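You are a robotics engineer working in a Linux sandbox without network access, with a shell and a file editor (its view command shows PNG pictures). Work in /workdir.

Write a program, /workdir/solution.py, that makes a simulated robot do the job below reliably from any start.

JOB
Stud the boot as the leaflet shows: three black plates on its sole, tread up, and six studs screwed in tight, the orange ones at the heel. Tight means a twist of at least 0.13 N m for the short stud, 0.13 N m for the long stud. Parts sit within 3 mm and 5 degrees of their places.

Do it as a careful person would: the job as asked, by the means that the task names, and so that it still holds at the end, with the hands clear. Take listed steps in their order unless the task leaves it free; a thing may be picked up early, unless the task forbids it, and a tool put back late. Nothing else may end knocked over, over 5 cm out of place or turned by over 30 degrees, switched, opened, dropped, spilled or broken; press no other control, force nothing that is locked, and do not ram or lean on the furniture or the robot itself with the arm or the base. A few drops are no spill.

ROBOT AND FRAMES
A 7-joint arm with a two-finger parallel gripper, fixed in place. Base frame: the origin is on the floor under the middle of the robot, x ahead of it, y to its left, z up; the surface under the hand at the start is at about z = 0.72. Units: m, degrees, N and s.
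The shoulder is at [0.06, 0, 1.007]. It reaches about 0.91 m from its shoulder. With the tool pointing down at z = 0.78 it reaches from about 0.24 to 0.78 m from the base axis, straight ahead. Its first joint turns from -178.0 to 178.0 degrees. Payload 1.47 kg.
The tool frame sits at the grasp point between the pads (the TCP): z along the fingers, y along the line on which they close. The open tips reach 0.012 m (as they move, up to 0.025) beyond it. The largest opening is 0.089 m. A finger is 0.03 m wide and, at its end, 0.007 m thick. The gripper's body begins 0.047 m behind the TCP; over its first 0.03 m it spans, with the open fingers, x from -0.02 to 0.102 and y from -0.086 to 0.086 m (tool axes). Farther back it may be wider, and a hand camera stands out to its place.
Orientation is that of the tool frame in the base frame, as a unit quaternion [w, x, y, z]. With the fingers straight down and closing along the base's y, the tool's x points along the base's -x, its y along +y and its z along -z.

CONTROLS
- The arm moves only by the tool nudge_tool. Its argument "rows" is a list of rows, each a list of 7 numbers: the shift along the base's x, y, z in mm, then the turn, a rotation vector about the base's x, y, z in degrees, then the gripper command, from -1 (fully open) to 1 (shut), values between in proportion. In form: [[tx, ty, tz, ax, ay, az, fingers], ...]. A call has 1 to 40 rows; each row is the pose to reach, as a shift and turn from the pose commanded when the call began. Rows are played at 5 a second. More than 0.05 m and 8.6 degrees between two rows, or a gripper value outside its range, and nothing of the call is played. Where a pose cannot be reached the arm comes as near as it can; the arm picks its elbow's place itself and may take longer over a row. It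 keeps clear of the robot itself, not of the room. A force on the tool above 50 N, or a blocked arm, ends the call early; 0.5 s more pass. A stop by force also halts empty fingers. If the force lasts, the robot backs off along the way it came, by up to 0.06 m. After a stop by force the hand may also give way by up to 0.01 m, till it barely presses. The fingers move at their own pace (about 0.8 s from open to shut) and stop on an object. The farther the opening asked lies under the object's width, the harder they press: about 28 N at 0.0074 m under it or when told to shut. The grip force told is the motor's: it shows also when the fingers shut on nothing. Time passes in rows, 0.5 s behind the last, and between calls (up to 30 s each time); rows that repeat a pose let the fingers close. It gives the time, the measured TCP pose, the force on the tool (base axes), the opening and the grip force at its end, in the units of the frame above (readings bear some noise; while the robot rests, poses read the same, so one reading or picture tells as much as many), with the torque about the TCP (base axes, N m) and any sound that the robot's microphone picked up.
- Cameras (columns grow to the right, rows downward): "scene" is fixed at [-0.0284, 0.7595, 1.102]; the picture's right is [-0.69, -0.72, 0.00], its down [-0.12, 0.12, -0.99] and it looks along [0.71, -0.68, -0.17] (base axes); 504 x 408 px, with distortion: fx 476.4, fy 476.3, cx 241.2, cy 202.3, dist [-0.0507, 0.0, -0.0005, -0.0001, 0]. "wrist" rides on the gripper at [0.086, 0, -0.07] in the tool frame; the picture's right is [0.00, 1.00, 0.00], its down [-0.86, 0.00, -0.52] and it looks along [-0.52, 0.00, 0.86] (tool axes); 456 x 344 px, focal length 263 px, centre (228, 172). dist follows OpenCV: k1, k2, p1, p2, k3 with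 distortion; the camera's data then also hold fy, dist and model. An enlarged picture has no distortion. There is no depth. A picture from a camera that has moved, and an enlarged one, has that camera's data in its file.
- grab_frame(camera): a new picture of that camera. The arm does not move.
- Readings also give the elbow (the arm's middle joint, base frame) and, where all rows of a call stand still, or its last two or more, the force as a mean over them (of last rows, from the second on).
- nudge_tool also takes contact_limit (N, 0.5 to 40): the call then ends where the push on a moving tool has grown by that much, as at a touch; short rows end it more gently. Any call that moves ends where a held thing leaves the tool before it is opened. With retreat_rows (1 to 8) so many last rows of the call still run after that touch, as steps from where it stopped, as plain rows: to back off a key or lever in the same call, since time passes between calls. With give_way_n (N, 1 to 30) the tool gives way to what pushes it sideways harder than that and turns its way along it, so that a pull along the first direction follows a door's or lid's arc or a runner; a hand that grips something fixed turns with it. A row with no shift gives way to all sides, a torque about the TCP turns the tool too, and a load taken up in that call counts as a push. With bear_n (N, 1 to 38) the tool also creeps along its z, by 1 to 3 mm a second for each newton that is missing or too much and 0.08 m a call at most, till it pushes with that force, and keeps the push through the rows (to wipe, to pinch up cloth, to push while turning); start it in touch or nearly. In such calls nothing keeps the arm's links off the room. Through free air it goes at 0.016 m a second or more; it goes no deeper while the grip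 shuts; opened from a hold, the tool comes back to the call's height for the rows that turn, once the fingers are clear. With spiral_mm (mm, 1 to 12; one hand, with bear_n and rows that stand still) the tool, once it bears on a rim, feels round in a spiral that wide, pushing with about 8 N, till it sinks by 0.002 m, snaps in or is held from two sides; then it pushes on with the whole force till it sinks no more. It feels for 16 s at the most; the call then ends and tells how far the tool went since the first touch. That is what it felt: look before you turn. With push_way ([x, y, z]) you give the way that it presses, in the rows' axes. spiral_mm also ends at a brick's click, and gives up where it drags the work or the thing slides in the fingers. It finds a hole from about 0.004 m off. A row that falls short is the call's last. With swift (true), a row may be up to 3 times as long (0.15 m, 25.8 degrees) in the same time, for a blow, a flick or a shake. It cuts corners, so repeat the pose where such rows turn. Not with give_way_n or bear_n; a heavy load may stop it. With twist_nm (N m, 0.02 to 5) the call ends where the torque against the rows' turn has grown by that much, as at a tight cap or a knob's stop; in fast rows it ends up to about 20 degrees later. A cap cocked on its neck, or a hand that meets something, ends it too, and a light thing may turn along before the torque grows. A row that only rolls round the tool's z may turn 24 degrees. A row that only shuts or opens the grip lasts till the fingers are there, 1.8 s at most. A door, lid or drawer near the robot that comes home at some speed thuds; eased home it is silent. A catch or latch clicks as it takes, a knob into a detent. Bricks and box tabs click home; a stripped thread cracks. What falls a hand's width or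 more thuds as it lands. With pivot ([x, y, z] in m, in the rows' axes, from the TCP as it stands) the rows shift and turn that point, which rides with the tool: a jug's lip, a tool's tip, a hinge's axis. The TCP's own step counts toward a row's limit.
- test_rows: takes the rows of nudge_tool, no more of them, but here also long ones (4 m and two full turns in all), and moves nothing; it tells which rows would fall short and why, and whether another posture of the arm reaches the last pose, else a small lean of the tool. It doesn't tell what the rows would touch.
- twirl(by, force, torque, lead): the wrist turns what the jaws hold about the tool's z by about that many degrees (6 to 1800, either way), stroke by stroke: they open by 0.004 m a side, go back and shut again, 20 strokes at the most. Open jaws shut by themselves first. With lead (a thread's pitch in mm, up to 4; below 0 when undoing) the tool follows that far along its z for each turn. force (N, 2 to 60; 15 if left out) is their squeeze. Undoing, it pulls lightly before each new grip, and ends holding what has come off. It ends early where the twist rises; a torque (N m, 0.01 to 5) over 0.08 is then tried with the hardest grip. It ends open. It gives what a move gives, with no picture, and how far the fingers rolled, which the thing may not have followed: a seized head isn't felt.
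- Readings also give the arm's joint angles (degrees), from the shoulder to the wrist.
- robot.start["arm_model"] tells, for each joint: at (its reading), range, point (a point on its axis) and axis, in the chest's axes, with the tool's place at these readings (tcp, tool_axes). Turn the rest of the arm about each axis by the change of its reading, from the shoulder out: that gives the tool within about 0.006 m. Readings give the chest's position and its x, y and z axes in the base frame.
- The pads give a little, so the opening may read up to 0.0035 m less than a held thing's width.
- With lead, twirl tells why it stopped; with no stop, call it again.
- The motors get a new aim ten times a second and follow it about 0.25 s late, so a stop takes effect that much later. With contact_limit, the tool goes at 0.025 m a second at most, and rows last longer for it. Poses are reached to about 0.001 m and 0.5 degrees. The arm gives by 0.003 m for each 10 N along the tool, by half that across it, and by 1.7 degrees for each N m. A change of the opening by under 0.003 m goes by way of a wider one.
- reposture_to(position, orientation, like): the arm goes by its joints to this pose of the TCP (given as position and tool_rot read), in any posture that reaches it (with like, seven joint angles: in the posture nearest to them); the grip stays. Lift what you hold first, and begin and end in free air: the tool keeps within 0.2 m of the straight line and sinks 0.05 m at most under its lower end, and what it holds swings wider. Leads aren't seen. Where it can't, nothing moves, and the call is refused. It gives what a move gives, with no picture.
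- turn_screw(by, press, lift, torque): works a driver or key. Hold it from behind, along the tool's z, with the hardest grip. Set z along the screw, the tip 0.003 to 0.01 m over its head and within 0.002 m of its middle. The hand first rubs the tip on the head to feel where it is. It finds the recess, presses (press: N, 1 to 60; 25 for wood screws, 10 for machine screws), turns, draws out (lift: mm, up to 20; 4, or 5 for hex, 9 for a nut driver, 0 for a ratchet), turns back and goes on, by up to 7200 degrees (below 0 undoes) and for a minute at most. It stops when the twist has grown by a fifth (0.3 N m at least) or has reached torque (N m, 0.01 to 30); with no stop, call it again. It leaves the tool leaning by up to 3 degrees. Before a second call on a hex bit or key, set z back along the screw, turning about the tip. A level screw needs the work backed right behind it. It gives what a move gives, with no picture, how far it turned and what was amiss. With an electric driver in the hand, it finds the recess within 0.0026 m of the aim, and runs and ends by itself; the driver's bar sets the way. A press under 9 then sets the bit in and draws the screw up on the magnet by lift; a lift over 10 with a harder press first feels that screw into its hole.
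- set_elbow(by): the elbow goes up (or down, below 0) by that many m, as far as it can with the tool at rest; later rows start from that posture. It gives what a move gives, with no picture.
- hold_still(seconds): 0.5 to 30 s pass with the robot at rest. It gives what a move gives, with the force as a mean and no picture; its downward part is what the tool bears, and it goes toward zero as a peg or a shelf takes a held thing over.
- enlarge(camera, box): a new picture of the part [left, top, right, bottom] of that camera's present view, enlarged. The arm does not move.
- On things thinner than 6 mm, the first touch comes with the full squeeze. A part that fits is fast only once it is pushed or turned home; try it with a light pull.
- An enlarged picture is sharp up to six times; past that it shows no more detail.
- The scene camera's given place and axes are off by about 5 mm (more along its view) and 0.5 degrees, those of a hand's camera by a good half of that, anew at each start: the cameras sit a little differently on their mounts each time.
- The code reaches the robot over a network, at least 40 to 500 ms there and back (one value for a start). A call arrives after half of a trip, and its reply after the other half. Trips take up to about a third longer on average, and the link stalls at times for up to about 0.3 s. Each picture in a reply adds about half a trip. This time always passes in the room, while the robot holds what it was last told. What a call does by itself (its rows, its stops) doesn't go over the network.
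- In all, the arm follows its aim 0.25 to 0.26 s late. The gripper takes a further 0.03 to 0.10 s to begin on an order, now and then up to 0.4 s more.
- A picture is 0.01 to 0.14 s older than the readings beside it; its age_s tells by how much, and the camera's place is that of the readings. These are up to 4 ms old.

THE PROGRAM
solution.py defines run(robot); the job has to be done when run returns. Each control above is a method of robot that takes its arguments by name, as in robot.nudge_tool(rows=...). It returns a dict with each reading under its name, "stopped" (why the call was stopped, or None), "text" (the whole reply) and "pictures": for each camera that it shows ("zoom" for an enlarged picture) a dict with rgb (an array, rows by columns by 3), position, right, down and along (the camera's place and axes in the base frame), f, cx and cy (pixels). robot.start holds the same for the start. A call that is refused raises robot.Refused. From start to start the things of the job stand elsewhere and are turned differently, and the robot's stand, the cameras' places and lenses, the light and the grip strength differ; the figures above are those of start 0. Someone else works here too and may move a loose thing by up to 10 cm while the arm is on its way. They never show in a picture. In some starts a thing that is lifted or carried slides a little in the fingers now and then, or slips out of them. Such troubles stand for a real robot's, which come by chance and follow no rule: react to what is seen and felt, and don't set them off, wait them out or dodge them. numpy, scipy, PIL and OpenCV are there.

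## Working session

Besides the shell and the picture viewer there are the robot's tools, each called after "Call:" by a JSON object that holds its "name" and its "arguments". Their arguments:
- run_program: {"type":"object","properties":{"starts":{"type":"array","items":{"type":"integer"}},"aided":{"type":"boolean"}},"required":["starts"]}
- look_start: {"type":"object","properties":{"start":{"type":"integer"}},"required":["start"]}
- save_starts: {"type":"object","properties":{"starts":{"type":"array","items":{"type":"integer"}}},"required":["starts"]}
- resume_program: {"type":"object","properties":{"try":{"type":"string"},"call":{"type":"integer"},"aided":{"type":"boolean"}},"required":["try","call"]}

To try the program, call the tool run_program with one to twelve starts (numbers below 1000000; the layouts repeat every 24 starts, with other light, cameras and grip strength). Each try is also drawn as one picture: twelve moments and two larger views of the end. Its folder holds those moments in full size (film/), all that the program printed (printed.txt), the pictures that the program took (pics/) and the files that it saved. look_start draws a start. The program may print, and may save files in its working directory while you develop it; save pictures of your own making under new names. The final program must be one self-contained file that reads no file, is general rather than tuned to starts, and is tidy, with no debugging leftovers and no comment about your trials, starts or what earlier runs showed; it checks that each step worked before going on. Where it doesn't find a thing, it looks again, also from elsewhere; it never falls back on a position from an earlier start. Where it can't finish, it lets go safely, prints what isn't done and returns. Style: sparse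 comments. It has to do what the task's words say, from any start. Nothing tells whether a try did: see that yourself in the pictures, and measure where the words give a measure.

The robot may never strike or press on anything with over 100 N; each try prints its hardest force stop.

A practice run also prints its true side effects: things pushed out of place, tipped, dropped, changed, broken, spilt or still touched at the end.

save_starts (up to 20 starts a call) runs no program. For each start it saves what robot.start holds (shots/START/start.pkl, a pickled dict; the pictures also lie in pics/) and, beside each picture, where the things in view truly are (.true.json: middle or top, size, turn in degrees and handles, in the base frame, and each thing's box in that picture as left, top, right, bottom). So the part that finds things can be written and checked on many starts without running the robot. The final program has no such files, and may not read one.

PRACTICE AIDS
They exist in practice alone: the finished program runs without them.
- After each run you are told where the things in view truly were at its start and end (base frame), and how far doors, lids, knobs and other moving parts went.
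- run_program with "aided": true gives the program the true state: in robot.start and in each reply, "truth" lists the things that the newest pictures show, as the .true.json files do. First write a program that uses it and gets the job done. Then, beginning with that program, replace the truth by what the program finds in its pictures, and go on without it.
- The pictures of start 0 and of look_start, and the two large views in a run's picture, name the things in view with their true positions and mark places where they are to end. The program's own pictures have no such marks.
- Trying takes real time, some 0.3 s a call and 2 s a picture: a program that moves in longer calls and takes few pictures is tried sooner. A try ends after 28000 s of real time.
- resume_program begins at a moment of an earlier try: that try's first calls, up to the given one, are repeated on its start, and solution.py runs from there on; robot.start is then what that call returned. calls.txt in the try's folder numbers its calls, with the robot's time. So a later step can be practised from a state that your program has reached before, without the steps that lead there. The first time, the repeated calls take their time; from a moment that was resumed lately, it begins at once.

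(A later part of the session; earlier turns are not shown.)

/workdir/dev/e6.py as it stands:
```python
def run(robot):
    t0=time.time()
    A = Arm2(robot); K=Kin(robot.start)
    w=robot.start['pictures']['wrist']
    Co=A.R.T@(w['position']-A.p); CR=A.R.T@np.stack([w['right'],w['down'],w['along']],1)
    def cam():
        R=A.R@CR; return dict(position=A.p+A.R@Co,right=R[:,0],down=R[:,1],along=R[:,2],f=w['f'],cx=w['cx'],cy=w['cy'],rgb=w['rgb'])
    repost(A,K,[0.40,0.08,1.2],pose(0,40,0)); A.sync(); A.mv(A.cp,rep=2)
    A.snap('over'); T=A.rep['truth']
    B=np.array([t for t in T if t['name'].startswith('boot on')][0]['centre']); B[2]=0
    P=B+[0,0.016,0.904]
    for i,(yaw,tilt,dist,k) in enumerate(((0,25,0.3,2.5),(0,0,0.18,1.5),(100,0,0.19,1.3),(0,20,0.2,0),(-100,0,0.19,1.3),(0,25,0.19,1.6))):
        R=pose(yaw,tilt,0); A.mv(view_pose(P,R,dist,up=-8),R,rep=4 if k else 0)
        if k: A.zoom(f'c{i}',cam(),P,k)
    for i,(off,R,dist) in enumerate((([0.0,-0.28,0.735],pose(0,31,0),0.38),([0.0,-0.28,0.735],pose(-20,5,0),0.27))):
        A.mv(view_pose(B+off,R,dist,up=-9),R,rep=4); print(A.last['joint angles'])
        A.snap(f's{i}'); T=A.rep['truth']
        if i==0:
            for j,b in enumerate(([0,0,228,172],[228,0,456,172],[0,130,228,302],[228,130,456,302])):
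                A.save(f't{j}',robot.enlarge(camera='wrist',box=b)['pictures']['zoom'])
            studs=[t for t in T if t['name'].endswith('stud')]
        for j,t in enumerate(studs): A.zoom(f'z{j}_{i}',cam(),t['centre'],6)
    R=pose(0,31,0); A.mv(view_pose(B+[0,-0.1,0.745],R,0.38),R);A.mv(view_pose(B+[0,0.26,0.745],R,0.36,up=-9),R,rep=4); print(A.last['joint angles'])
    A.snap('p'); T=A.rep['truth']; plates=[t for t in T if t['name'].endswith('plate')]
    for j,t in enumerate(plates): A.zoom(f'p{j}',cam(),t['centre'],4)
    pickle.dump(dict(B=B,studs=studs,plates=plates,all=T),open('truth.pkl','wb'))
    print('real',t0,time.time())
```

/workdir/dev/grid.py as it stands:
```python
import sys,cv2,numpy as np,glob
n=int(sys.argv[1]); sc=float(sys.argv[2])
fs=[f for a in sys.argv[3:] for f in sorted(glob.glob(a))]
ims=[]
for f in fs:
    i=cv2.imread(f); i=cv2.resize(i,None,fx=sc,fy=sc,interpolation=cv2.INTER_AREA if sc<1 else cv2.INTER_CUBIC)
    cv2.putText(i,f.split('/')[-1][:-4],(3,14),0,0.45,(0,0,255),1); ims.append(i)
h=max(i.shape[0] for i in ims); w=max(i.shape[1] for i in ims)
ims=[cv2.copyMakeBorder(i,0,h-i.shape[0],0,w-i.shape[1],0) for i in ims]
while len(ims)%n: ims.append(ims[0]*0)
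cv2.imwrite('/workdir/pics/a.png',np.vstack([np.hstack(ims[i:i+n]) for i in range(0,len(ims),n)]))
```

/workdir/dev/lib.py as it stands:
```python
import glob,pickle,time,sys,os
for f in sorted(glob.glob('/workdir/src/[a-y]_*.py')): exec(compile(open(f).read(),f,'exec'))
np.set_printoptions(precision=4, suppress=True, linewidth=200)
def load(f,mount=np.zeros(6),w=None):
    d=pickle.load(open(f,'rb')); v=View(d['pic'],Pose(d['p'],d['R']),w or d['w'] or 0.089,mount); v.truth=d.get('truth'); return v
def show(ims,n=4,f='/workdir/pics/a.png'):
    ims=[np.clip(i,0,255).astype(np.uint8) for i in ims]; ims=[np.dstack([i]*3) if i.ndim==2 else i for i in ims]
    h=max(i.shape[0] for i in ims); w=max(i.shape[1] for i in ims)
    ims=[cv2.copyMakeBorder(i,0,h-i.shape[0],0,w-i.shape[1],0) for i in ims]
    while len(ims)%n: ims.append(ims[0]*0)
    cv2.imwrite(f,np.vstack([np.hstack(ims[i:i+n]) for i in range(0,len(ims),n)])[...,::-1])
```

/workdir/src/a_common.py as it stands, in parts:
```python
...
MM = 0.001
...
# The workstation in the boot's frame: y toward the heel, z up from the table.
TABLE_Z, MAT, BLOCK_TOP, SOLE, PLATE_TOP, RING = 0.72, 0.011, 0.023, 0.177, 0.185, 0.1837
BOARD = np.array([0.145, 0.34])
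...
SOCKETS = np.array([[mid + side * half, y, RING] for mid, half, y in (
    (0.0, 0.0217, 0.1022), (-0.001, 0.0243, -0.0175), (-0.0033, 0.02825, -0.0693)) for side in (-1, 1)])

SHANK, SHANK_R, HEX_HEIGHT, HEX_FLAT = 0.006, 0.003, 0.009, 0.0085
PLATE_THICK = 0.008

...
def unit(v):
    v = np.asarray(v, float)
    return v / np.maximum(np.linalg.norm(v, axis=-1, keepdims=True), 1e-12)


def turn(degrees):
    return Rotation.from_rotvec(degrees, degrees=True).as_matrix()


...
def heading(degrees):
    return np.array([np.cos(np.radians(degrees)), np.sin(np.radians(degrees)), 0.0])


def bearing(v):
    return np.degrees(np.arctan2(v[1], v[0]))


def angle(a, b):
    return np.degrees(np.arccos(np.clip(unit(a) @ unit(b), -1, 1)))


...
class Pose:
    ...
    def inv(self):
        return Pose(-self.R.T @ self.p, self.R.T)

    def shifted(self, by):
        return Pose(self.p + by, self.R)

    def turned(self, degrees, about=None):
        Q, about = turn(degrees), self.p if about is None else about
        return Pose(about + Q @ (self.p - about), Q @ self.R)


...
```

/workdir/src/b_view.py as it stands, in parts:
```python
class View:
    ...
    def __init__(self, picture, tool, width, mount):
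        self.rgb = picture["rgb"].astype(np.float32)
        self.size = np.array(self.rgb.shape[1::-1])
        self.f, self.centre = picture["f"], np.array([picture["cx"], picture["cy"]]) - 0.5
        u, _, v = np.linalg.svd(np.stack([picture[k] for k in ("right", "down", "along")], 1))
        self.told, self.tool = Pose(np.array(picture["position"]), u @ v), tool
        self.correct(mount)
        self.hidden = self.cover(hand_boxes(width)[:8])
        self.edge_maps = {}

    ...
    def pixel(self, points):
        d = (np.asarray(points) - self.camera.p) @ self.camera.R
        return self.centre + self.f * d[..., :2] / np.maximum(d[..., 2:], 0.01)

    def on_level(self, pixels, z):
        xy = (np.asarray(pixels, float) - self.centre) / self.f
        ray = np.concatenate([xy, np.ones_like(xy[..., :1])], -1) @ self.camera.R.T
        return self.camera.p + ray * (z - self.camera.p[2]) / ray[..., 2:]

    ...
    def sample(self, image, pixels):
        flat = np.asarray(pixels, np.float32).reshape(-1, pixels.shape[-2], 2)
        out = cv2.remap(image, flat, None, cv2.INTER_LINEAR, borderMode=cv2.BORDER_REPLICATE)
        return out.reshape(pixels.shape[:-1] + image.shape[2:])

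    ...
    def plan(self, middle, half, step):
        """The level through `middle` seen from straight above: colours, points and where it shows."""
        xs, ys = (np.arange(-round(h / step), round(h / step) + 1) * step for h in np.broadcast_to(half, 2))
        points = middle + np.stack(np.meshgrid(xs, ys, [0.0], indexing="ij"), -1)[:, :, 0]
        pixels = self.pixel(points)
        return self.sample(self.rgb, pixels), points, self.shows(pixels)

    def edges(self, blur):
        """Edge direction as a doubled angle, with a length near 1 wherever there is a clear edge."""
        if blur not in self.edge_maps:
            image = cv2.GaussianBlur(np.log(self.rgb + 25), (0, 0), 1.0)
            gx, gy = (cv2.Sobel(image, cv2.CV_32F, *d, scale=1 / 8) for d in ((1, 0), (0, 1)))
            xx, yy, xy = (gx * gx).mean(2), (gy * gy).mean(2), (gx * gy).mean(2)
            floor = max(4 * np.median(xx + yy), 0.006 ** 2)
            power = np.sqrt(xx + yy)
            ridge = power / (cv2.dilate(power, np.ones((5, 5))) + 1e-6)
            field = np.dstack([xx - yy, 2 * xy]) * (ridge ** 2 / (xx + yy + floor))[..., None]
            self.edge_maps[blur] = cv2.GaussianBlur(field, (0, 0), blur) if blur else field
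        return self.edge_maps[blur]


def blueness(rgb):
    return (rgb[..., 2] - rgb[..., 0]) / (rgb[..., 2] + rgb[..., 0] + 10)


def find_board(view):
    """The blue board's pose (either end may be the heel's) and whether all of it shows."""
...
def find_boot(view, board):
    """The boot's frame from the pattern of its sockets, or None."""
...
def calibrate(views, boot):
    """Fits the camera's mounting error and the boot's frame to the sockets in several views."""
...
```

View /workdir/pics/b.png

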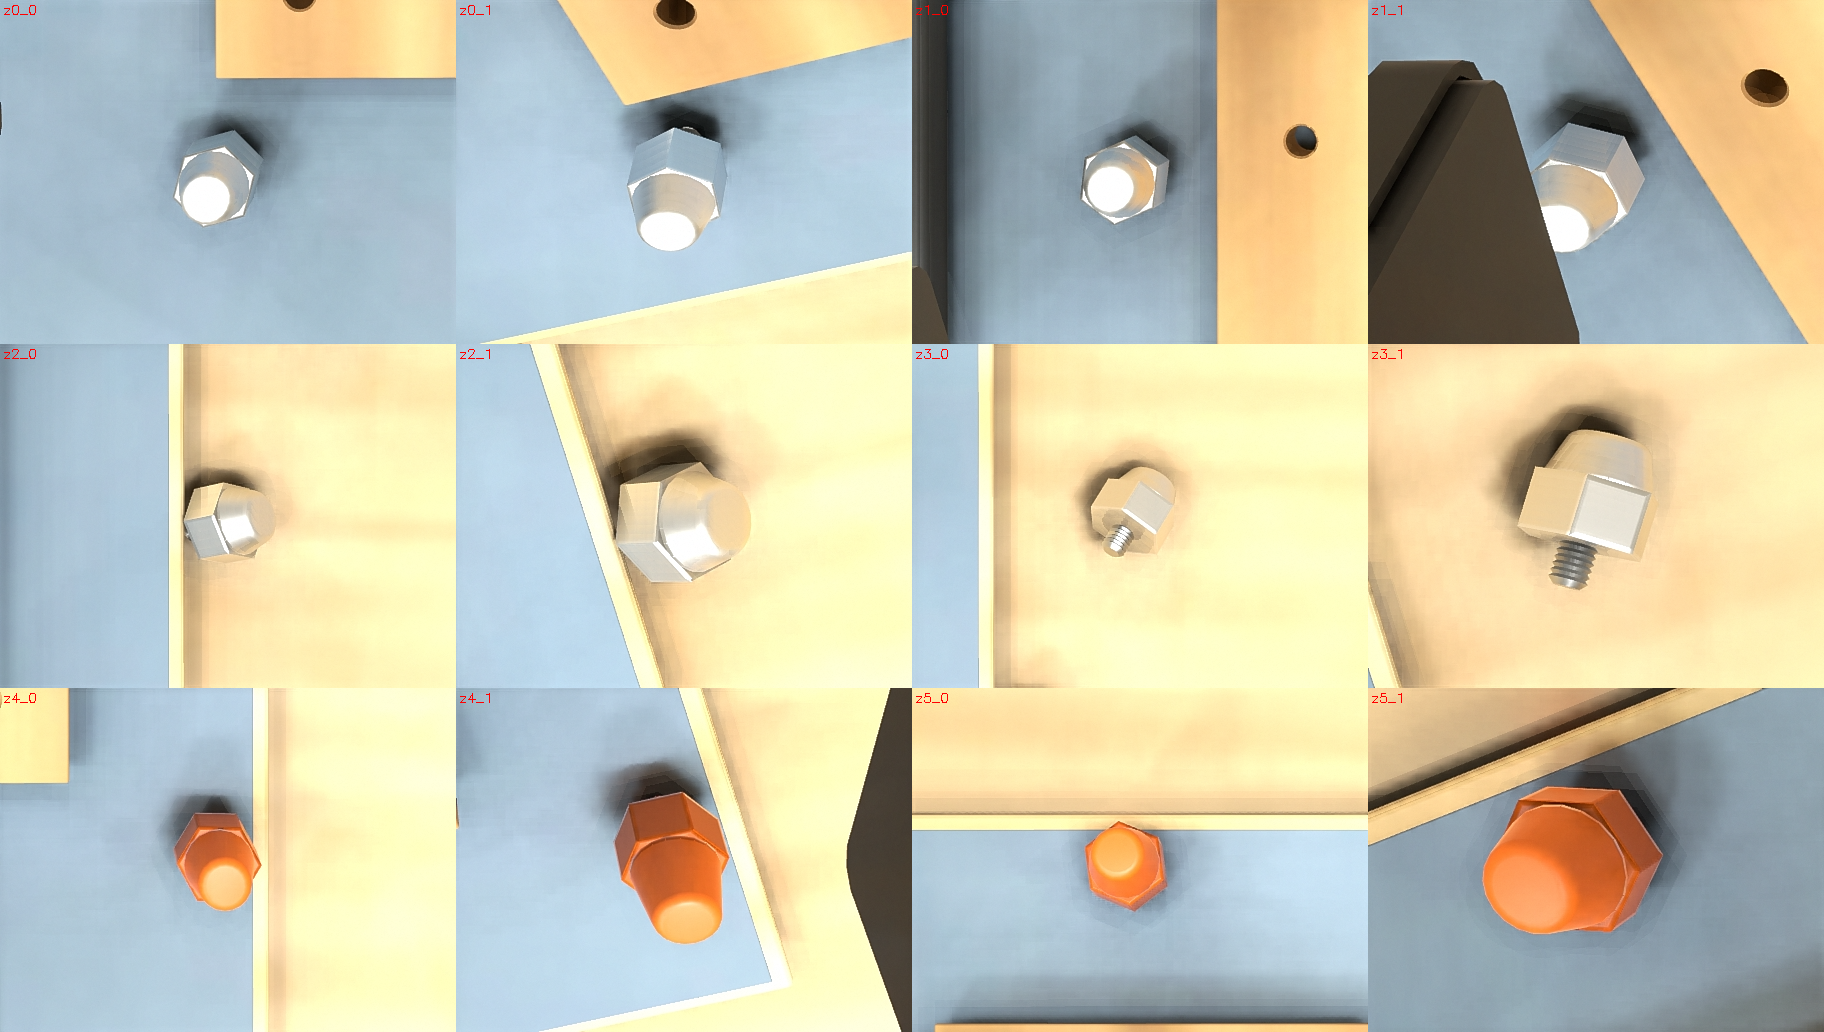

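View /workdir/pics/a.png

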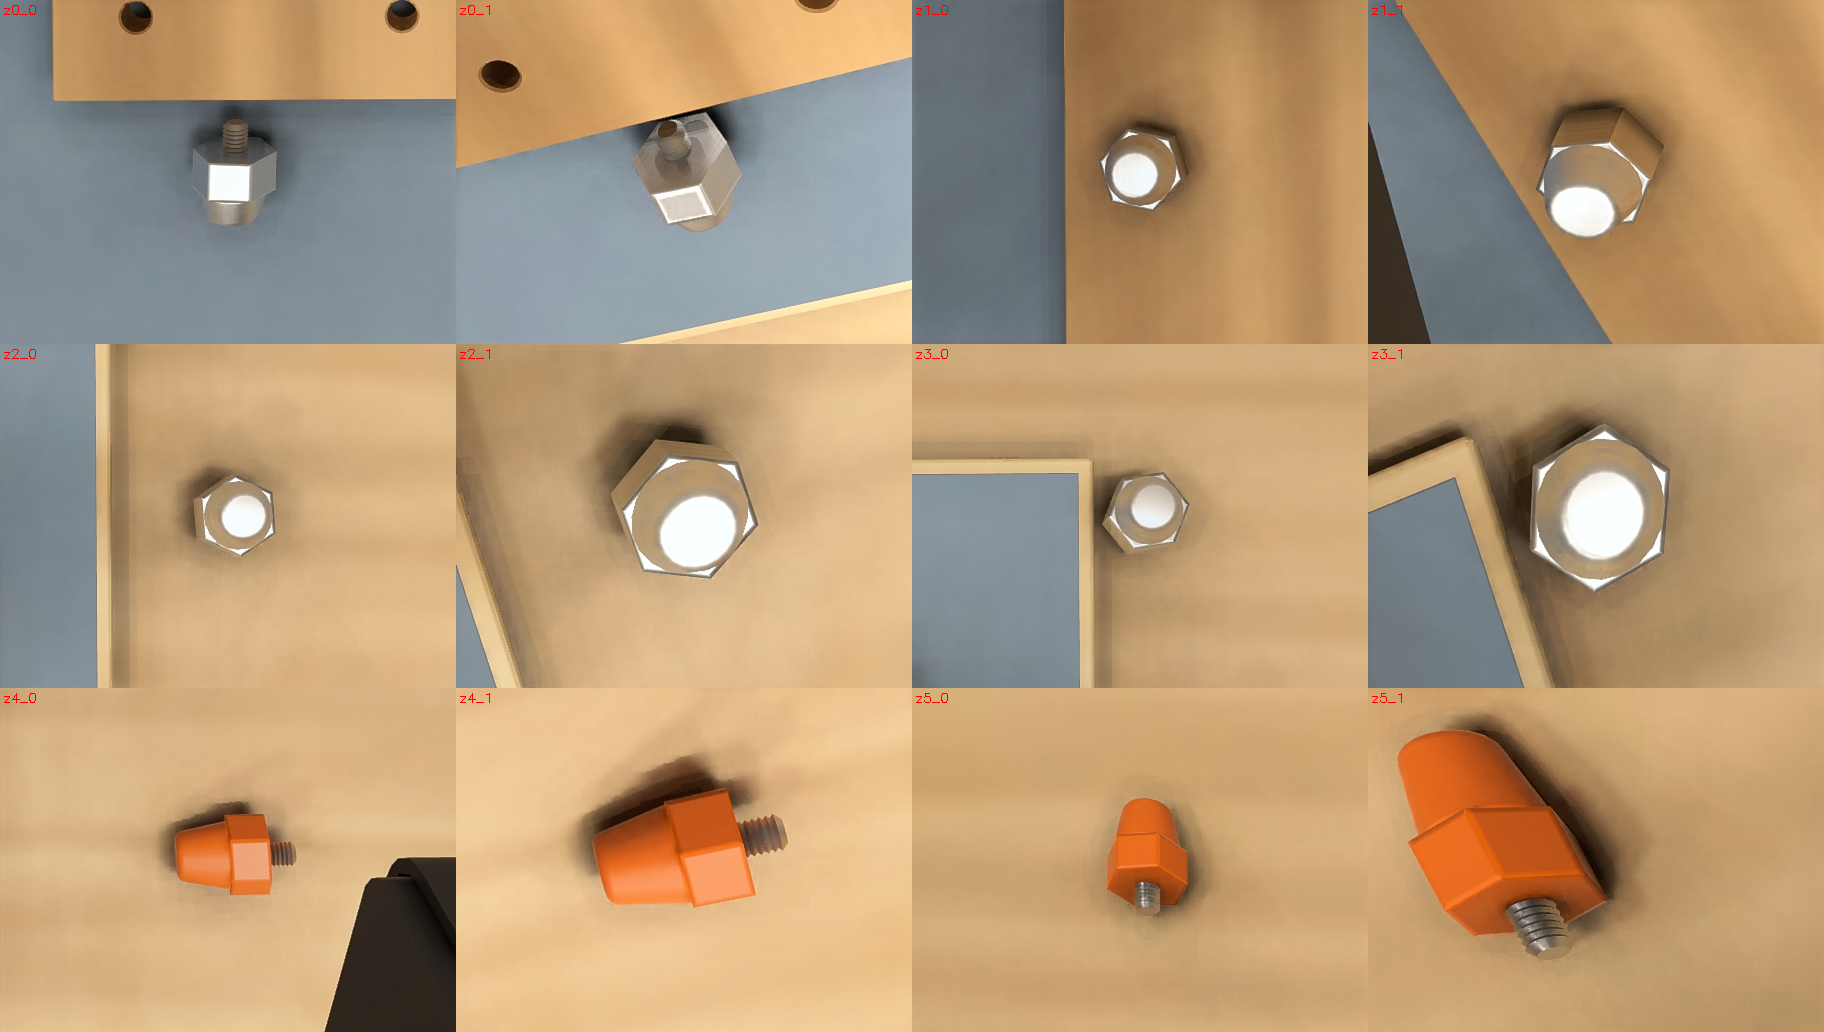

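```bash
cd /workdir && cat dev/e5.py; python3 - <<'E'
import json,glob,numpy as np
for s in range(24):
    T={}
    for f in glob.glob(f'shots/{s}/pics/*.true.json'):
        d=json.load(open(f))
        d=d if isinstance(d,list) else d.get('things',d)
        for t in d: T[t['name']]=t
    B=np.array(T['heel plate']['centre'])-[0.005,0.245,0]
    print(s,B[:2].round(3),end=' | ')
    for n,t in T.items():
        if not n.endswith('stud') and not n.endswith('plate') and 'boot on' not in n and 'board' not in n: print(n[:12],((np.array(t['centre'][:2])-B[:2])*1000).round().astype(int),t['yaw'],end='; ')
    print()
for n,t in T.items(): print(n,t['size'],t['foot_top_z'])
E
python3 dev/grid.py 3 1.3 'runs/009_start15/over.png' 'runs/009_start15/s0.png' 'runs/009_start15/p.png' 'runs/009_start8/s1.png' 'runs/009_start8/s0.png' 'runs/009_start8/p2.png'
```

```text
def run(robot):
    A = Arm2(robot); K=Kin(robot.start)
    print(time.time())
    repost(A,K,[0.55,-0.25,1.0],pose(-60)); A.sync()
    A.mv([0.6,-0.34,0.9],pose(-100),g=gcmd(0.03))
    al=15; tilt=66
    c=np.array([0.672,-0.339,0.7395]); a=azv(80)
    R=frame(-UP*np.cos(np.radians(al))+a*np.sin(np.radians(al)),-a)
    c2=c+a*0.0050+UP*0.0005
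    p=c2+R[:,0]*0.015-R[:,2]*0.025
    A.mv(p+UP*0.04,R,rep=3); pic=A.snap('a0w'); A.zoom('a0',pic,c,5)
    A.fine(p+UP*0.015,R); A.mv(A.cp-UP*0.015,step=0.003,contact_limit=4); st(A,'down')
    A.grip(1,3); st(A,'grip'); scene(A,'a1',c)
    A.mv(A.cp+UP*0.04,rep=3); st(A,'lift'); pic=A.snap('a2w'); A.zoom('a2',pic,A.p+A.R@[-0.01,0,0.02],4); tr(A,['short'])
    Rin=R.T@a; tipin=R.T@(c+a*0.011-p); print(Rin,tipin)
    H=np.array([0.605,-0.302,0.743])
    R2=pose(25,tilt,25); p2=H-R2@tipin
    A.mv([0.6,-0.32,0.87],pose(-30,20,-30)); A.mv(p2+UP*0.08,pose(25,40,25));print(A.last['joint angles']); A.mv(p2+UP*0.04,R2,rep=3); st(A,'over'); print(A.last['joint angles'])
    pic=A.snap('a3w'); A.zoom('a3',pic,A.p+A.R@[-0.01,0,0.02],4); tr(A,['short'])
    A.fine(p2+UP*0.003,R2); pic=A.snap('a4w'); A.zoom('a4',pic,H,4); scene(A,'a5',H)
    A.mv(A.cp-UP*0.009,step=0.001,contact_limit=3); st(A,'touch'); print((A.p-p2)*1000); A.zoom('a6',pic,H,4); scene(A,'a7',H); tr(A,['short'])
    A.grip(gcmd(0.027),3); A.zoom('a8',pic,H,4);
    A.mv(A.cp+UP*0.04,rep=2); pic=A.snap('a9w'); A.zoom('a9',pic,H,4); tr(A,['short'])
    print(time.time())
0 [ 0.655 -0.029] | 
1 [0.605 0.12 ] | 
2 [0.655 0.12 ] | 
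3 [0.605 0.22 ] | 
4 [0.605 0.02 ] | 
5 [ 0.605 -0.03 ] | 
6 [0.605 0.02 ] | 
7 [ 0.605 -0.03 ] | 
8 [0.605 0.12 ] | 
9 [0.605 0.22 ] | 
10 [0.605 0.22 ] | 
11 [ 0.655 -0.03 ] | 
12 [0.605 0.121] | 
13 [0.605 0.02 ] | 
14 [0.605 0.221] | 
15 [ 0.605 -0.03 ] | 
16 [0.605 0.22 ] | 
17 [0.605 0.02 ] | 
18 [0.605 0.22 ] | 
19 [0.605 0.221] | 
20 [0.605 0.02 ] | 
21 [0.605 0.02 ] | 
22 [0.605 0.02 ] | 
23 [ 0.605 -0.08 ] | 
toe plate [0.038, 0.092, 0.01] [0.741, 0.751]
heel plate [0.046, 0.067, 0.01] [0.741, 0.751]
ball plate [0.038, 0.082, 0.01] [0.741, 0.751]
short stud [0.017, 0.02, 0.022] [0.731, 0.753]
long stud [0.017, 0.02, 0.028] [0.731, 0.758]
boot on its last [0.28, 0.12, 0.174] [0.731, 0.905]
```

View /workdir/pics/a.png

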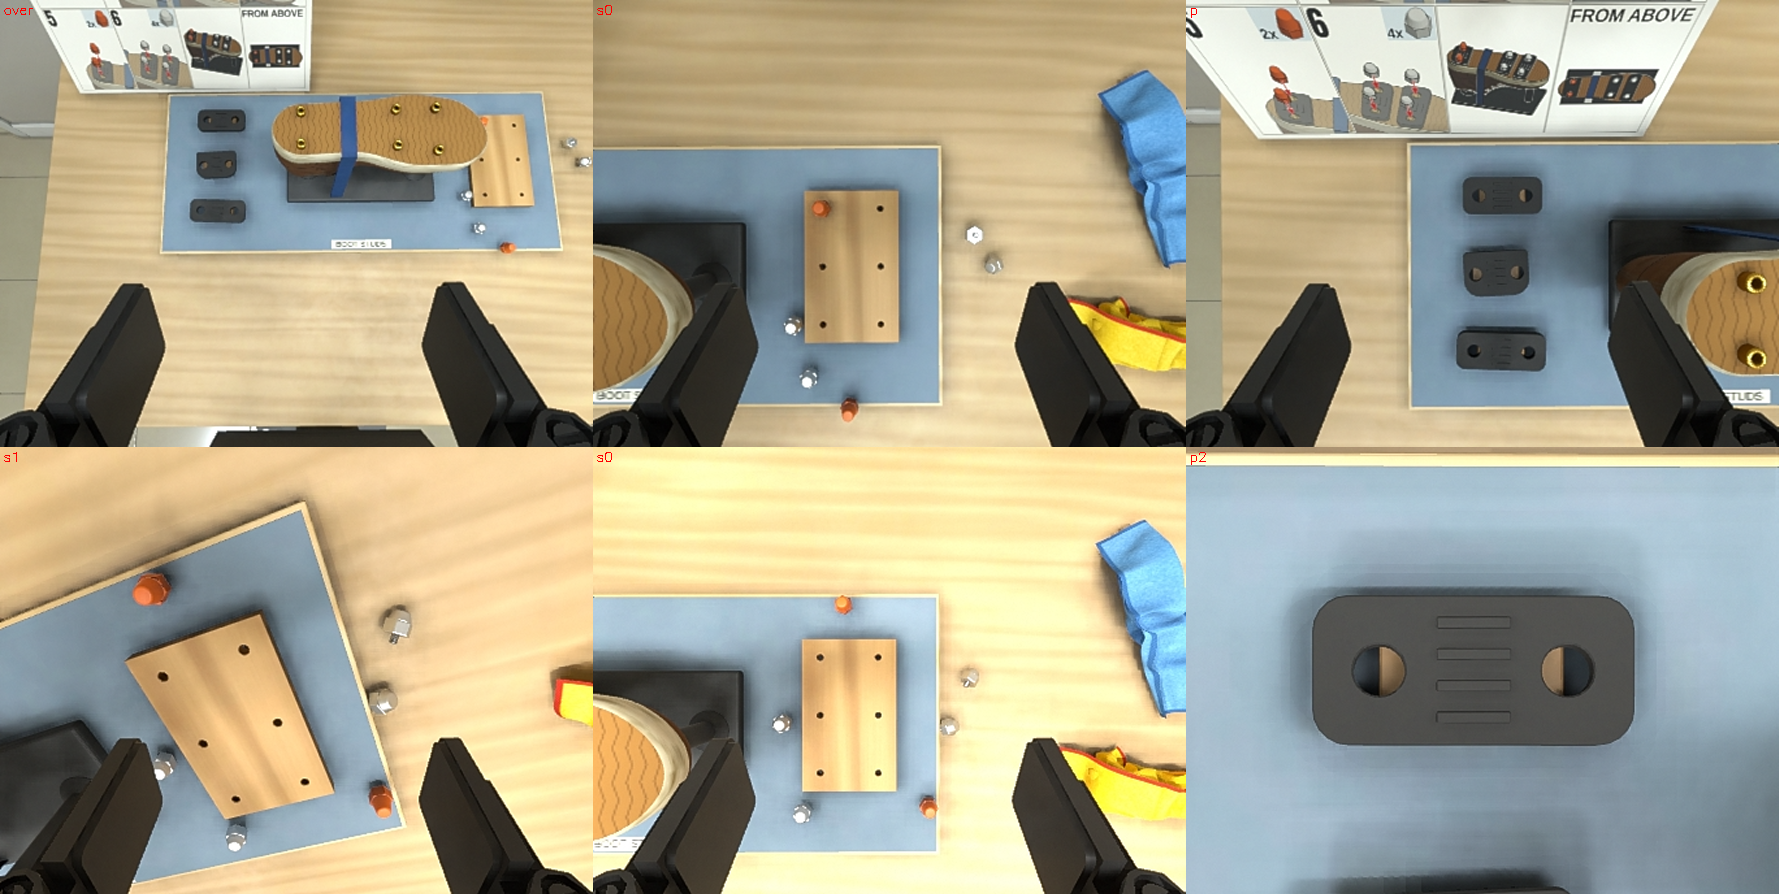

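```bash
cd /workdir && python3 - <<'E'
import re
s=open('src/a_common.py').read()
s=s.replace("""(0.0, 0.0217, 0.1022), (-0.001, 0.0243, -0.0175), (-0.0033, 0.02825, -0.0693))""","""(-0.0002, 0.0215, 0.1022), (-0.0002, 0.02405, -0.0181), (-0.0026, 0.028, -0.0685))""")
s=s.replace("0.185, 0.1837","0.185, 0.1839")
open('src/a_common.py','w').write(s)
E
cat > src/c_shapes.py <<'E'
def circle(radius, z, middle=(0.0, 0.0), span=(0, 360), spacing=0.0012):
    """Points on an arc about the z axis, and the steps between them."""
    n = max(3, round(radius * np.radians(span[1] - span[0]) / spacing))
    a = np.radians(span[0] + (np.arange(n) + 0.5) / n * (span[1] - span[0]))
    points = np.stack([middle[0] + radius * np.cos(a), middle[1] + radius * np.sin(a), np.full(n, z)], 1)
    return points, np.stack([-np.sin(a), np.cos(a), 0 * a], 1) * radius * (a[1] - a[0])


def line(start, end, spacing=0.0012):
    along = np.subtract(end, start)
    n = max(2, round(np.linalg.norm(along) / spacing))
    return start + np.outer((np.arange(n) + 0.5) / n, along), np.tile(along / n, (n, 1))


def joined(curves):
    return tuple(np.concatenate(part) for part in zip(*curves))


class Shape:
    """A part's model. Subclasses give its edges, its solid and the ways it can rest."""

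    DEPTHS = np.array([0.8, 1.6, 2.6, 4, 6, 8.5, 11.5, 15, 19]) * MM

    def outline(self, view, pose):
        """The edges that a camera sees: points (own frame), pixels, normals in the picture, lengths (m)."""
        eye = pose.inv() @ view.camera.p
        points, steps = self.edges(eye)
        behind = self.solid(points[:, None] + unit(eye - points)[:, None] * self.DEPTHS[:, None]).any(1)
        points, steps = points[~behind], steps[~behind]
        pixels = view.pixel(pose @ points)
        along = view.pixel(pose @ (points + steps)) - pixels
        return points, pixels, unit(along[:, ::-1] * [-1, 1]), np.linalg.norm(along, axis=1) / view.scale(pose.p)

    def resting(self, xy, R, level):
        """The pose with these axes whose middle is over xy and whose lowest point is on a level."""
        shift = np.append(np.asarray(xy)[:2] - (R @ self.middle)[:2], level - (self.hull @ R[2]).min())
        return Pose(shift, R)


class Stud(Shape):
    """Origin in the middle of the hexagon's underside, z toward the dome, x across flats."""

    def __init__(self, name, top, tip_radius, orange, tilts):
        self.name, self.top, self.orange, self.tilts = name, top, orange, tilts
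        self.middle = np.array([0, 0, (top - SHANK) / 2])
        self.cones = ((-SHANK + 0.0005, SHANK_R, 0, SHANK_R), (HEX_HEIGHT, 0.0081, top - 0.0006, tip_radius))
        corner = [HEX_FLAT / np.cos(np.pi / 6) * heading(30 + 60 * k) for k in range(7)]
        sides = [line(a + up * Z, b + up * Z) for a, b in zip(corner, corner[1:]) for up in (0, HEX_HEIGHT)]
        sides += [line(a, a + HEX_HEIGHT * Z) for a in corner[:6]]
        rims = [circle(r, z) for z0, r0, z1, r1 in self.cones for z, r in ((z0, r0), (z1, r1))]
        self.fixed = joined(sides + rims)
        ends = [circle(SHANK_R - 0.0005, -SHANK)[0], circle(tip_radius - 0.001, top)[0]]
        self.hull = np.concatenate([self.fixed[0], *ends, corner, corner + HEX_HEIGHT * Z])
        self.flats = np.array([heading(60 * k) for k in range(3)])

    def edges(self, eye):
        curves = [self.fixed]
        for z0, r0, z1, r1 in self.cones:
            cosine = (r0 + (eye[2] - z0) * (r1 - r0) / (z1 - z0)) / (np.hypot(*eye[:2]) + 1e-9)
            for side in (-1, 1) if abs(cosine) < 1 else ():
                out = heading(bearing(eye) + side * np.degrees(np.arccos(cosine)))
                curves.append(line(r0 * out + z0 * Z, r1 * out + z1 * Z))
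        return joined(curves)

    def solid(self, points, skin=0.0001):
        z, radius = points[..., 2], np.hypot(points[..., 0], points[..., 1])
        inside = (np.abs(points @ self.flats.T).max(-1) < HEX_FLAT - skin) & (z > skin) & (z < HEX_HEIGHT - skin)
        for z0, r0, z1, r1 in self.cones:
            inside |= (z > z0 + skin) & (z < z1 - skin) & (radius < r0 + (z - z0) * (r1 - r0) / (z1 - z0) - skin)
        return inside

    def rests(self):
        """Groups of axes in which the stud can lie: each group is one tilt at all headings."""
        return [[turn(yaw * Z) @ turn(tilt * Y) for yaw in np.arange(0, 360 if 0 < tilt < 180 else 60, 7.5)]
                for tilt in self.tilts]


class Plate(Shape):
    """Origin in the middle of the underside, x through the holes, y toward the heel."""

    def __init__(self, name, length, width, radii, sockets):
        self.name, self.half, self.radii = name, np.array([length, width]) / 2, radii
        self.sockets, self.middle = SOCKETS[sockets], PLATE_THICK / 2 * Z
        self.hole_x = np.ptp(self.sockets[:, 0]) / 2
        curves = []
        for z in (0, PLATE_THICK):
            for quadrant, sign in enumerate(np.array([[1, 1], [-1, 1], [-1, -1], [1, -1]])):
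                radius = radii[int(sign[1] > 0)]
                curves.append(circle(radius, z, sign * (self.half - radius), (90 * quadrant, 90 * quadrant + 90)))
            for side, radius in zip((-1, 1), radii):
                x, y = self.half
                curves.append(line([radius - x, side * y, z], [x - radius, side * y, z], 0.002))
                curves.append(line([side * x, radii[0] - y, z], [side * x, y - radii[1], z], 0.002))
                curves.append(circle(PLATE_HOLE, z, (side * self.hole_x, 0)))
        self.fixed = joined(curves)
        self.hull = self.fixed[0]

    def edges(self, eye):
        return self.fixed

    def solid(self, points, skin=0.0001):
        radius = np.where(points[..., 1] > 0, self.radii[1], self.radii[0])
        beyond = np.maximum(np.abs(points[..., :2]) - self.half + radius[..., None], 0)
        in_hole = np.hypot(np.abs(points[..., 0]) - self.hole_x, points[..., 1]) < PLATE_HOLE + skin
        return ((np.linalg.norm(beyond, axis=-1) < radius - skin) & ~in_hole
                & (points[..., 2] > skin) & (points[..., 2] < PLATE_THICK - skin))

    def rests(self):
        return [[turn(yaw * Z) for yaw in np.arange(0, 180 if self.radii[0] == self.radii[1] else 360, 3)]]


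PLATES = (Plate("heel plate", 0.067, 0.046, (0.004, 0.018), slice(0, 2)),
          Plate("ball plate", 0.082, 0.038, (0.009, 0.009), slice(2, 4)),
          Plate("toe plate", 0.092, 0.038, (0.009, 0.009), slice(4, 6)))
LONG = Stud("long stud", 0.022, 0.0056, True, (0, 103, 180))
SHORT = Stud("short stud", 0.016, 0.006, False, (0, 45, 90, 111, 180))
E
sed -i 's/^PLATE_THICK = 0.008/PLATE_THICK, PLATE_HOLE = 0.008, 0.00685/' src/a_common.py
cat > src/d_fit.py <<'E'
EDGE_COST = 0.3


def doubled(normals):
    return np.stack([normals[..., 0] ** 2 - normals[..., 1] ** 2, 2 * normals[..., 0] * normals[..., 1]], -1)


def agreement(view, shape, pose):
    """How much of the model's outline (mm) lies on edges, net of a cost for all of it; and the share that does."""
    _, pixels, normals, lengths = shape.outline(view, pose)
    lengths = lengths * view.shows(pixels) / MM
    across = pixels[:, None] + normals[:, None] * np.array([-1, 0, 1])[:, None] * 0.0002 * view.scale(pose.p)
    match = (view.sample(view.edges(), across) * doubled(normals)[:, None]).sum(-1).max(1)
    return lengths @ (match - EDGE_COST), lengths @ match / max(lengths.sum(), 40)


class Sweep:
    """Scores a model at every shift on a level, from the edges of one picture."""

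    BINS = 12

    def __init__(self, view, middle, within, size, step):
        self.view, self.middle, self.step, self.reach = view, middle, step, round(within / step)
        _, points, shows = view.plan(middle, within + size, step)
        field = cv2.GaussianBlur(view.edges(), (0, 0), max(0.5, 0.5 * step * view.scale(middle)))
        field = view.sample(field, view.pixel(points))
        a = np.arange(self.BINS) * 2 * np.pi / self.BINS
        maps = [cv2.dilate(field @ np.float32([c, s]), np.ones((2, 2))) for c, s in zip(np.cos(a), np.sin(a))]
        maps = (np.array(maps) - EDGE_COST / 2) * shows
        self.count = len(shows)
        self.windows = np.lib.stride_tricks.sliding_window_view(maps, (2 * self.reach + 1,) * 2, (1, 2))

    def scores(self, shape, pose):
        _, pixels, normals, lengths = shape.outline(self.view, pose)
        cells = (self.view.on_level(pixels, self.middle[2]) - self.middle)[:, :2] / self.step
        cells = np.round(cells + 0.5).astype(int) + self.count // 2 - self.reach
        keep = ((cells >= 0) & (cells < self.windows.shape[1])).all(1)
        bins = np.round(np.arctan2(normals[:, 1], normals[:, 0]) / np.pi * self.BINS).astype(int) % self.BINS
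        return np.tensordot(lengths[keep].astype(np.float32), self.windows[(bins[keep], *cells[keep].T)], 1)

    def best(self, shape, poses):
        found = []
        for pose in poses:
            scores = self.scores(shape, pose)
            cell = np.unravel_index(scores.argmax(), scores.shape)
            found.append((scores.max(), pose.shifted(np.append(np.subtract(cell, self.reach) * self.step, 0))))
        return sorted(found, key=lambda f: -f[0])


def refine(view, shape, pose, axes, slack):
    """Draws the model onto the picture's edges. `slack` is the doubt in mm and degrees along and about `axes`."""
    start, x, scale = pose, np.zeros(6), view.scale(pose.p)
    for reach in (1.5, 1.0, 0.7, 0.5, 0.4):
        points, pixels, normals, lengths = shape.outline(view, pose)
        offsets = np.linspace(-1, 1, 25) * max(reach * MM * scale, 1.5)
        across = pixels[:, None] + normals[:, None] * offsets[:, None]
        match = (view.sample(view.edges(), across) * doubled(normals)[:, None]).sum(-1).clip(0)
        pull = match ** 4 * np.exp(-2 * np.linspace(-1, 1, 25) ** 2) + 1e-12
        error = pull @ offsets / pull.sum(1) / scale / MM
        weight = match.max(1) ** 2 * lengths / MM * view.shows(pixels) / (1 + (3 * error / reach) ** 2) / 0.6 ** 2
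        world, middle = pose @ points, pose @ shape.middle
        moves = [a * MM + 0 * world for a in axes.T] + [np.radians(np.cross(a, world - middle)) for a in axes.T]
        J = np.stack([((view.pixel(world + m) - pixels) * normals).sum(1) for m in moves], 1) / scale / MM
        prior = 1 / np.square(slack)
        x += np.linalg.solve(J.T * weight @ J + np.diag(prior), J.T @ (weight * error) - prior * x)
        pose = start.turned(axes @ x[3:], start @ shape.middle).shifted(axes @ x[:3] * MM)
    return pose
E
python3 - <<'E'
s=open('/workdir/src/b_view.py').read()
a=s.index("    def edges(self, blur):"); b=s.index("def blueness")
s=s[:a]+'''    def edges(self):
        """Edge direction as a doubled angle, with a length near 1 wherever there is a clear edge."""
        if self.field is None:
            image = cv2.GaussianBlur(np.log(self.rgb + 25), (0, 0), 0.8)
            gx, gy = (cv2.Sobel(image, cv2.CV_32F, *d, scale=1 / 8) for d in ((1, 0), (0, 1)))
            xx, yy, xy = (gx * gx).mean(2), (gy * gy).mean(2), (gx * gy).mean(2)
            power = xx + yy
            ridge = power / (cv2.dilate(power, np.ones((3, 3))) + 1e-12)
            self.field = np.dstack([xx - yy, 2 * xy]) * (ridge / (power + max(6 * np.median(power), 1e-4)))[..., None]
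        return self.field


'''+s[b:]
s=s.replace("self.edge_maps = {}","self.field = None")
open('/workdir/src/b_view.py','w').write(s)
E
cat > dev/t1.py <<'E'
exec(open('/workdir/dev/lib.py').read())
cal={}
for s in (8,15,13,6):
    d=f'/workdir/runs/009_start{s}/'
    v=load(d+'over.pkl'); b,ok=find_board(v)
    vs=[load(d+f'c{i}.pkl') for i in (0,1,2,4,5)]
    boot=find_boot(vs[0],b); m,boot=calibrate(vs,boot); cal[s]=(m,boot.p,boot.R)
    print(s,m*[1e3,1e3,1e3,1,1,1],boot.p,bearing(boot.R[:,0]),pickle.load(open(d+'truth.pkl','rb'))['B'])
pickle.dump(cal,open('/workdir/dev/cal.pkl','wb'))
ims=[]
for s,n in ((8,'z3_0'),(8,'z2_1'),(13,'z0_0'),(13,'z4_1'),(15,'z2_0'),(15,'z0_0'),(6,'z0_1'),(8,'p2')):
    v=load(f'/workdir/runs/009_start{s}/{n}.pkl'); ims.append(np.linalg.norm(v.edges(),axis=2)*255)
show(ims)
E
python3 dev/t1.py
```

```text
8 [ 2.0899 -1.5919  1.833  -0.1069 -0.0514  0.2966] [0.6042 0.1199 0.7197] -0.18882372728491023 [0.605 0.12  0.   ]
15 [ 1.0074  1.5577  1.3608  0.1021 -0.0207  0.2237] [ 0.6059 -0.0301  0.7201] 0.1622221330697734 [ 0.605 -0.03   0.   ]
13 [ 0.0847  1.7144 -0.4655  0.1753  0.0128  0.128 ] [0.6047 0.0202 0.7206] -0.12485239731376976 [0.605 0.02  0.   ]
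6 [-2.0786 -0.3947  2.972   0.2092 -0.2871  0.2241] [0.604  0.0202 0.72  ] -0.01592312418726192 [0.605 0.02  0.   ]
```

View /workdir/pics/a.png

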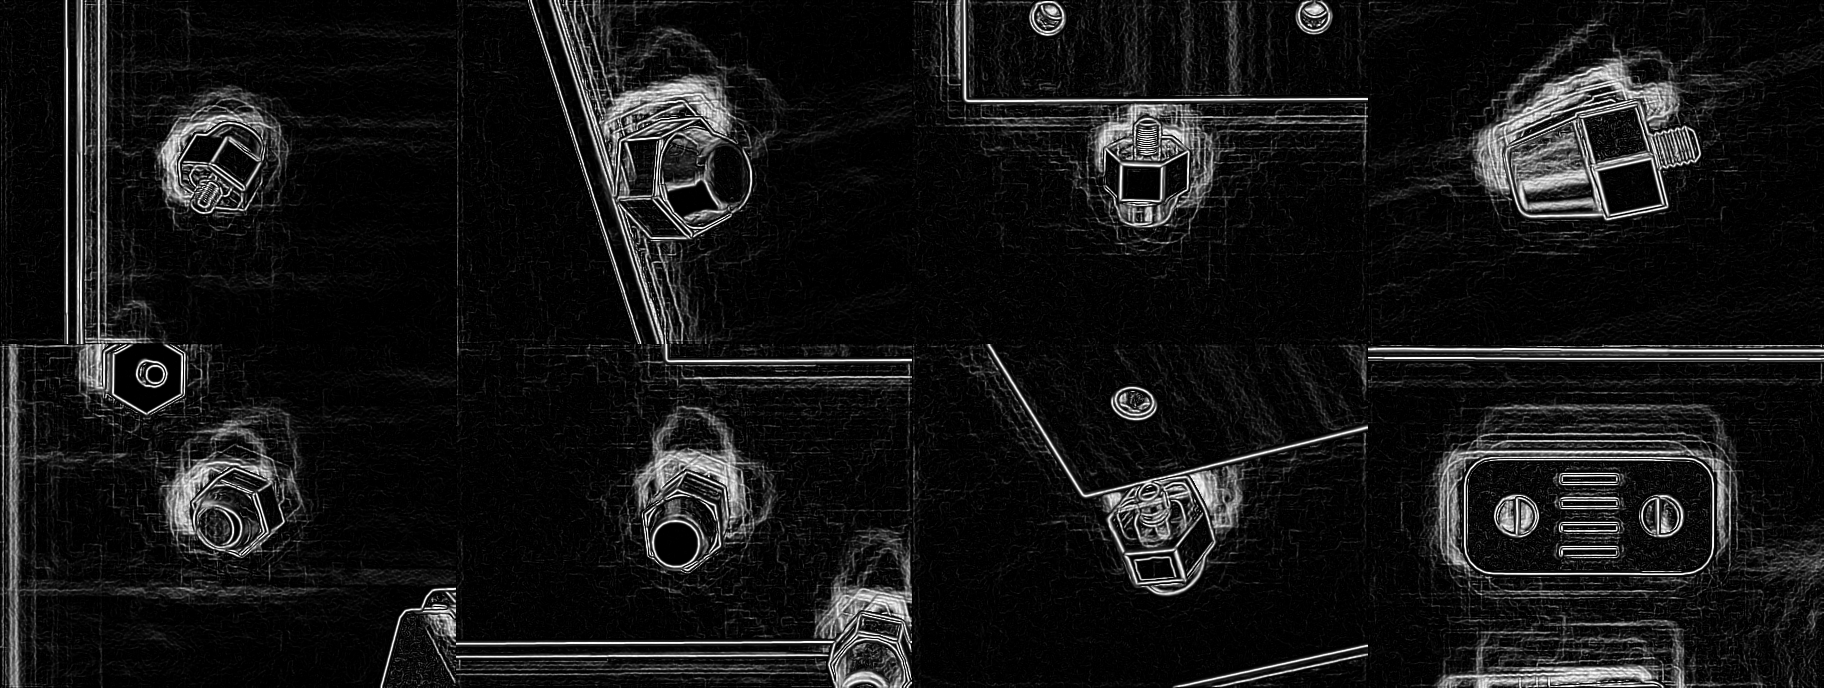

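```bash
cd /workdir && python3 - <<'E'
s=open('/workdir/src/b_view.py').read()
a=s.index("    def edges(self):"); b=s.index("def blueness")
s=s[:a]+'''    def edges(self):
        """Edge direction as a doubled angle; its length nears 1 at a crisp edge and stays low in soft shadows."""
        if self.field is None:
            image = cv2.GaussianBlur(np.log(self.rgb + 25), (0, 0), 0.8)
            gx, gy = (cv2.Sobel(image, cv2.CV_32F, *d, scale=1 / 8) for d in ((1, 0), (0, 1)))
            xx, yy, xy = (gx * gx).mean(2), (gy * gy).mean(2), (gx * gy).mean(2)
            power = xx + yy + 1e-12
            smooth = (gx * cv2.GaussianBlur(gx, (0, 0), 2.0) + gy * cv2.GaussianBlur(gy, (0, 0), 2.0)).mean(2)
            crisp = np.clip(2.2 * (1 - smooth / power), 0, 1)
            floor = max(6 * np.median(power), 1e-4)
            self.field = np.dstack([xx - yy, 2 * xy]) * (crisp / (power + floor))[..., None]
        return self.field


'''+s[b:]
open('/workdir/src/b_view.py','w').write(s)
E
cat >> dev/lib.py <<'E'
def draw(v,shape,pose,col=(0,255,0),im=None,k=2):
    if im is None: im=cv2.resize(v.rgb.astype(np.uint8),None,fx=k,fy=k,interpolation=cv2.INTER_CUBIC)
    _,px,_,_=shape.outline(v,pose); sh=v.shows(px)
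    for p,s in zip(px,sh): cv2.circle(im,tuple(np.round((p+0.5)*k-0.5).astype(int).tolist()),1,col if s else (255,0,0),-1)
    return im
def crop(v,im,P,r=0.02,k=2,size=300):
    c=(v.pixel(P)+0.5)*k; h=r*v.scale(P)*k
    M=np.array([[size/2/h,0,size/2-c[0]*size/2/h],[0,size/2/h,size/2-c[1]*size/2/h]])
    return cv2.warpAffine(im,M,(size,size))
def label(im,t):
    for i,l in enumerate(t.split('\n')): cv2.putText(im,l,(3,14+14*i),0,0.45,(200,0,200),1)
    return im
E
cat > dev/t2.py <<'E'
exec(open('/workdir/dev/lib.py').read())
cal=pickle.load(open('/workdir/dev/cal.pkl','rb'))
ims=[]
for s in map(int,sys.argv[1:]):
    d=f'/workdir/runs/009_start{s}/'; T=pickle.load(open(d+'truth.pkl','rb'))
    for j,t in enumerate(T['studs']):
        for i in (0,1):
            t0=time.time()
            v=load(d+f'z{j}_{i}.pkl',cal[s][0]); shape=LONG if t['name'][0]=='l' else SHORT
            c=np.array(t['centre']); lv=t['foot_top_z'][0]; near=c+[0.003,-0.002,0]; near[2]=lv+0.01
            sw=Sweep(v,near,0.01,0.022,0.0005); res=[]
            for tilt,Rs in zip(shape.tilts,shape.rests()):
                f=sw.best(shape,[shape.resting(near,R,lv) for R in Rs])
                out=[]
                for sc,p in f[:2]:
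                    p=refine(v,shape,p,np.eye(3),[2,2,0.15,1.5,1.5,6]); out.append((*agreement(v,shape,p),p,sc))
                res.append((*max(out,key=lambda o:o[0]),tilt))
            res.sort(key=lambda r:-r[0]); p=res[0][2]
            print(s,j,i,t['name'][0],t['tilt'],[(r[4],round(r[0]),round(r[1],2),round(r[3]*1000)) for r in res[:3]],((p@shape.middle-c)*1000).round(1),round(angle(p.R[:,2],Z),1),round(time.time()-t0,2))
            ims.append(label(crop(v,draw(v,shape,p),c),f'{s} {j} {i} t{t["tilt"]}->{res[0][4]}'))
show(ims,6)
E
python3 dev/t2.py 8 13
```

```text
8 0 0 s 0 [(0, 78, np.float64(0.71), 81), (180, 47, np.float64(0.6), 48), (45, 36, np.float64(0.48), 53)] [-0.8  0.2 -0. ] 1.1 0.66
8 0 1 s 0 [(0, 91, np.float64(0.82), 73), (180, 35, np.float64(0.51), 31), (45, 8, np.float64(0.34), 26)] [-0.4  0.5 -0. ] 0.7 0.65
8 1 0 s 0 [(0, 95, np.float64(0.79), 90), (180, 53, np.float64(0.68), 36), (45, 32, np.float64(0.48), 45)] [-0.5 -0.1 -0. ] 0.9 0.65
8 1 1 s 0 [(0, 68, np.float64(0.8), 50), (180, 31, np.float64(0.52), 27), (45, 10, np.float64(0.38), 18)] [-0.3  0.1 -0. ] 0.8 0.58
8 2 0 s 46 [(45, 66, np.float64(0.7), 68), (90, 15, np.float64(0.4), 28), (180, 14, np.float64(0.4), 28)] [-2.6 -2.4 -7.5] 45.2 0.63
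8 2 1 s 46 [(45, 57, np.float64(0.64), 52), (0, 7, np.float64(0.34), 18), (90, 6, np.float64(0.34), 17)] [-6.3 -0.9 -7.4] 45.2 0.61
8 3 0 s 111 [(111, 64, np.float64(0.71), 59), (90, 12, np.float64(0.38), 25), (45, 9, np.float64(0.35), 27)] [-0.9 -1.8 -5.6] 110.5 0.6
8 3 1 s 111 [(111, 59, np.float64(0.68), 44), (90, 26, np.float64(0.47), 31), (45, 12, np.float64(0.36), 17)] [-2.8 -1.2 -5.6] 111.1 0.61
8 4 0 l 0 [(0, 92, np.float64(0.82), 100), (180, 49, np.float64(0.62), 61), (103, 4, np.float64(0.32), 26)] [-1.   0.1 -0. ] 1.1 0.32
8 4 1 l 0 [(0, 85, np.float64(0.79), 82), (180, 33, np.float64(0.49), 39), (103, 0, np.float64(0.3), 13)] [-1.1  0.4 -0. ] 0.4 0.33
8 5 0 l 0 [(0, 93, np.float64(0.8), 88), (180, 47, np.float64(0.66), 49), (103, 7, np.float64(0.34), 31)] [-0.8 -0.4 -0. ] 0.9 0.32
8 5 1 l 0 [(0, 89, np.float64(0.8), 84), (180, 37, np.float64(0.53), 42), (103, 1, np.float64(0.31), 18)] [-0.5 -0.4 -0. ] 0.6 0.32
13 0 0 s 90 [(90, 71, np.float64(0.74), 62), (111, 24, np.float64(0.44), 32), (45, 6, np.float64(0.33), 24)] [-2.   0.4 -3.5] 90.2 0.61
13 0 1 s 90 [(90, 79, np.float64(0.77), 60), (111, 42, np.float64(0.58), 42), (45, 13, np.float64(0.36), 32)] [-4.3  1.8 -3.5] 90.8 0.6
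13 1 0 s 0 [(0, 80, np.float64(0.72), 77), (180, 40, np.float64(0.61), 43), (45, 29, np.float64(0.47), 44)] [-0.2  0.4 -1. ] 0.4 0.64
13 1 1 s 0 [(0, 77, np.float64(0.75), 57), (180, 36, np.float64(0.52), 32), (45, 10, np.float64(0.35), 32)] [-0.8  0.9 -1. ] 0.4 0.63
13 2 0 s 0 [(0, 81, np.float64(0.73), 79), (45, 33, np.float64(0.49), 46), (180, 30, np.float64(0.53), 34)] [-0.5 -0.3 -0. ] 1.0 0.62
13 2 1 s 0 [(0, 94, np.float64(0.8), 79), (180, 49, np.float64(0.66), 38), (45, 42, np.float64(0.53), 48)] [-0.6 -0.  -0. ] 0.3 0.62
13 3 0 s 0 [(0, 87, np.float64(0.76), 89), (45, 39, np.float64(0.52), 53), (180, 35, np.float64(0.57), 43)] [-0.3 -0.4 -0. ] 0.9 0.61
13 3 1 s 0 [(0, 85, np.float64(0.76), 65), (180, 40, np.float64(0.64), 33), (45, 11, np.float64(0.36), 23)] [-0.3  0.   0. ] 0.3 0.6
13 4 0 l 103 [(103, 80, np.float64(0.79), 72), (0, -1, np.float64(0.29), 21), (180, -2, np.float64(0.28), 15)] [-1.4 -2.3 -7.5] 102.9 0.32
13 4 1 l 103 [(103, 78, np.float64(0.78), 64), (0, -2, np.float64(0.29), 18), (180, -18, np.float64(0.19), -1)] [-5.  -1.8 -7.5] 102.7 0.32
13 5 0 l 103 [(103, 88, np.float64(0.8), 70), (0, 8, np.float64(0.35), 29), (180, -1, np.float64(0.29), 17)] [ 3.   1.  -7.5] 103.2 0.32
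13 5 1 l 103 [(103, 95, np.float64(0.78), 68), (0, 12, np.float64(0.36), 26), (180, 0, np.float64(0.3), 10)] [ 2.1  4.7 -7.5] 103.0 0.32
```

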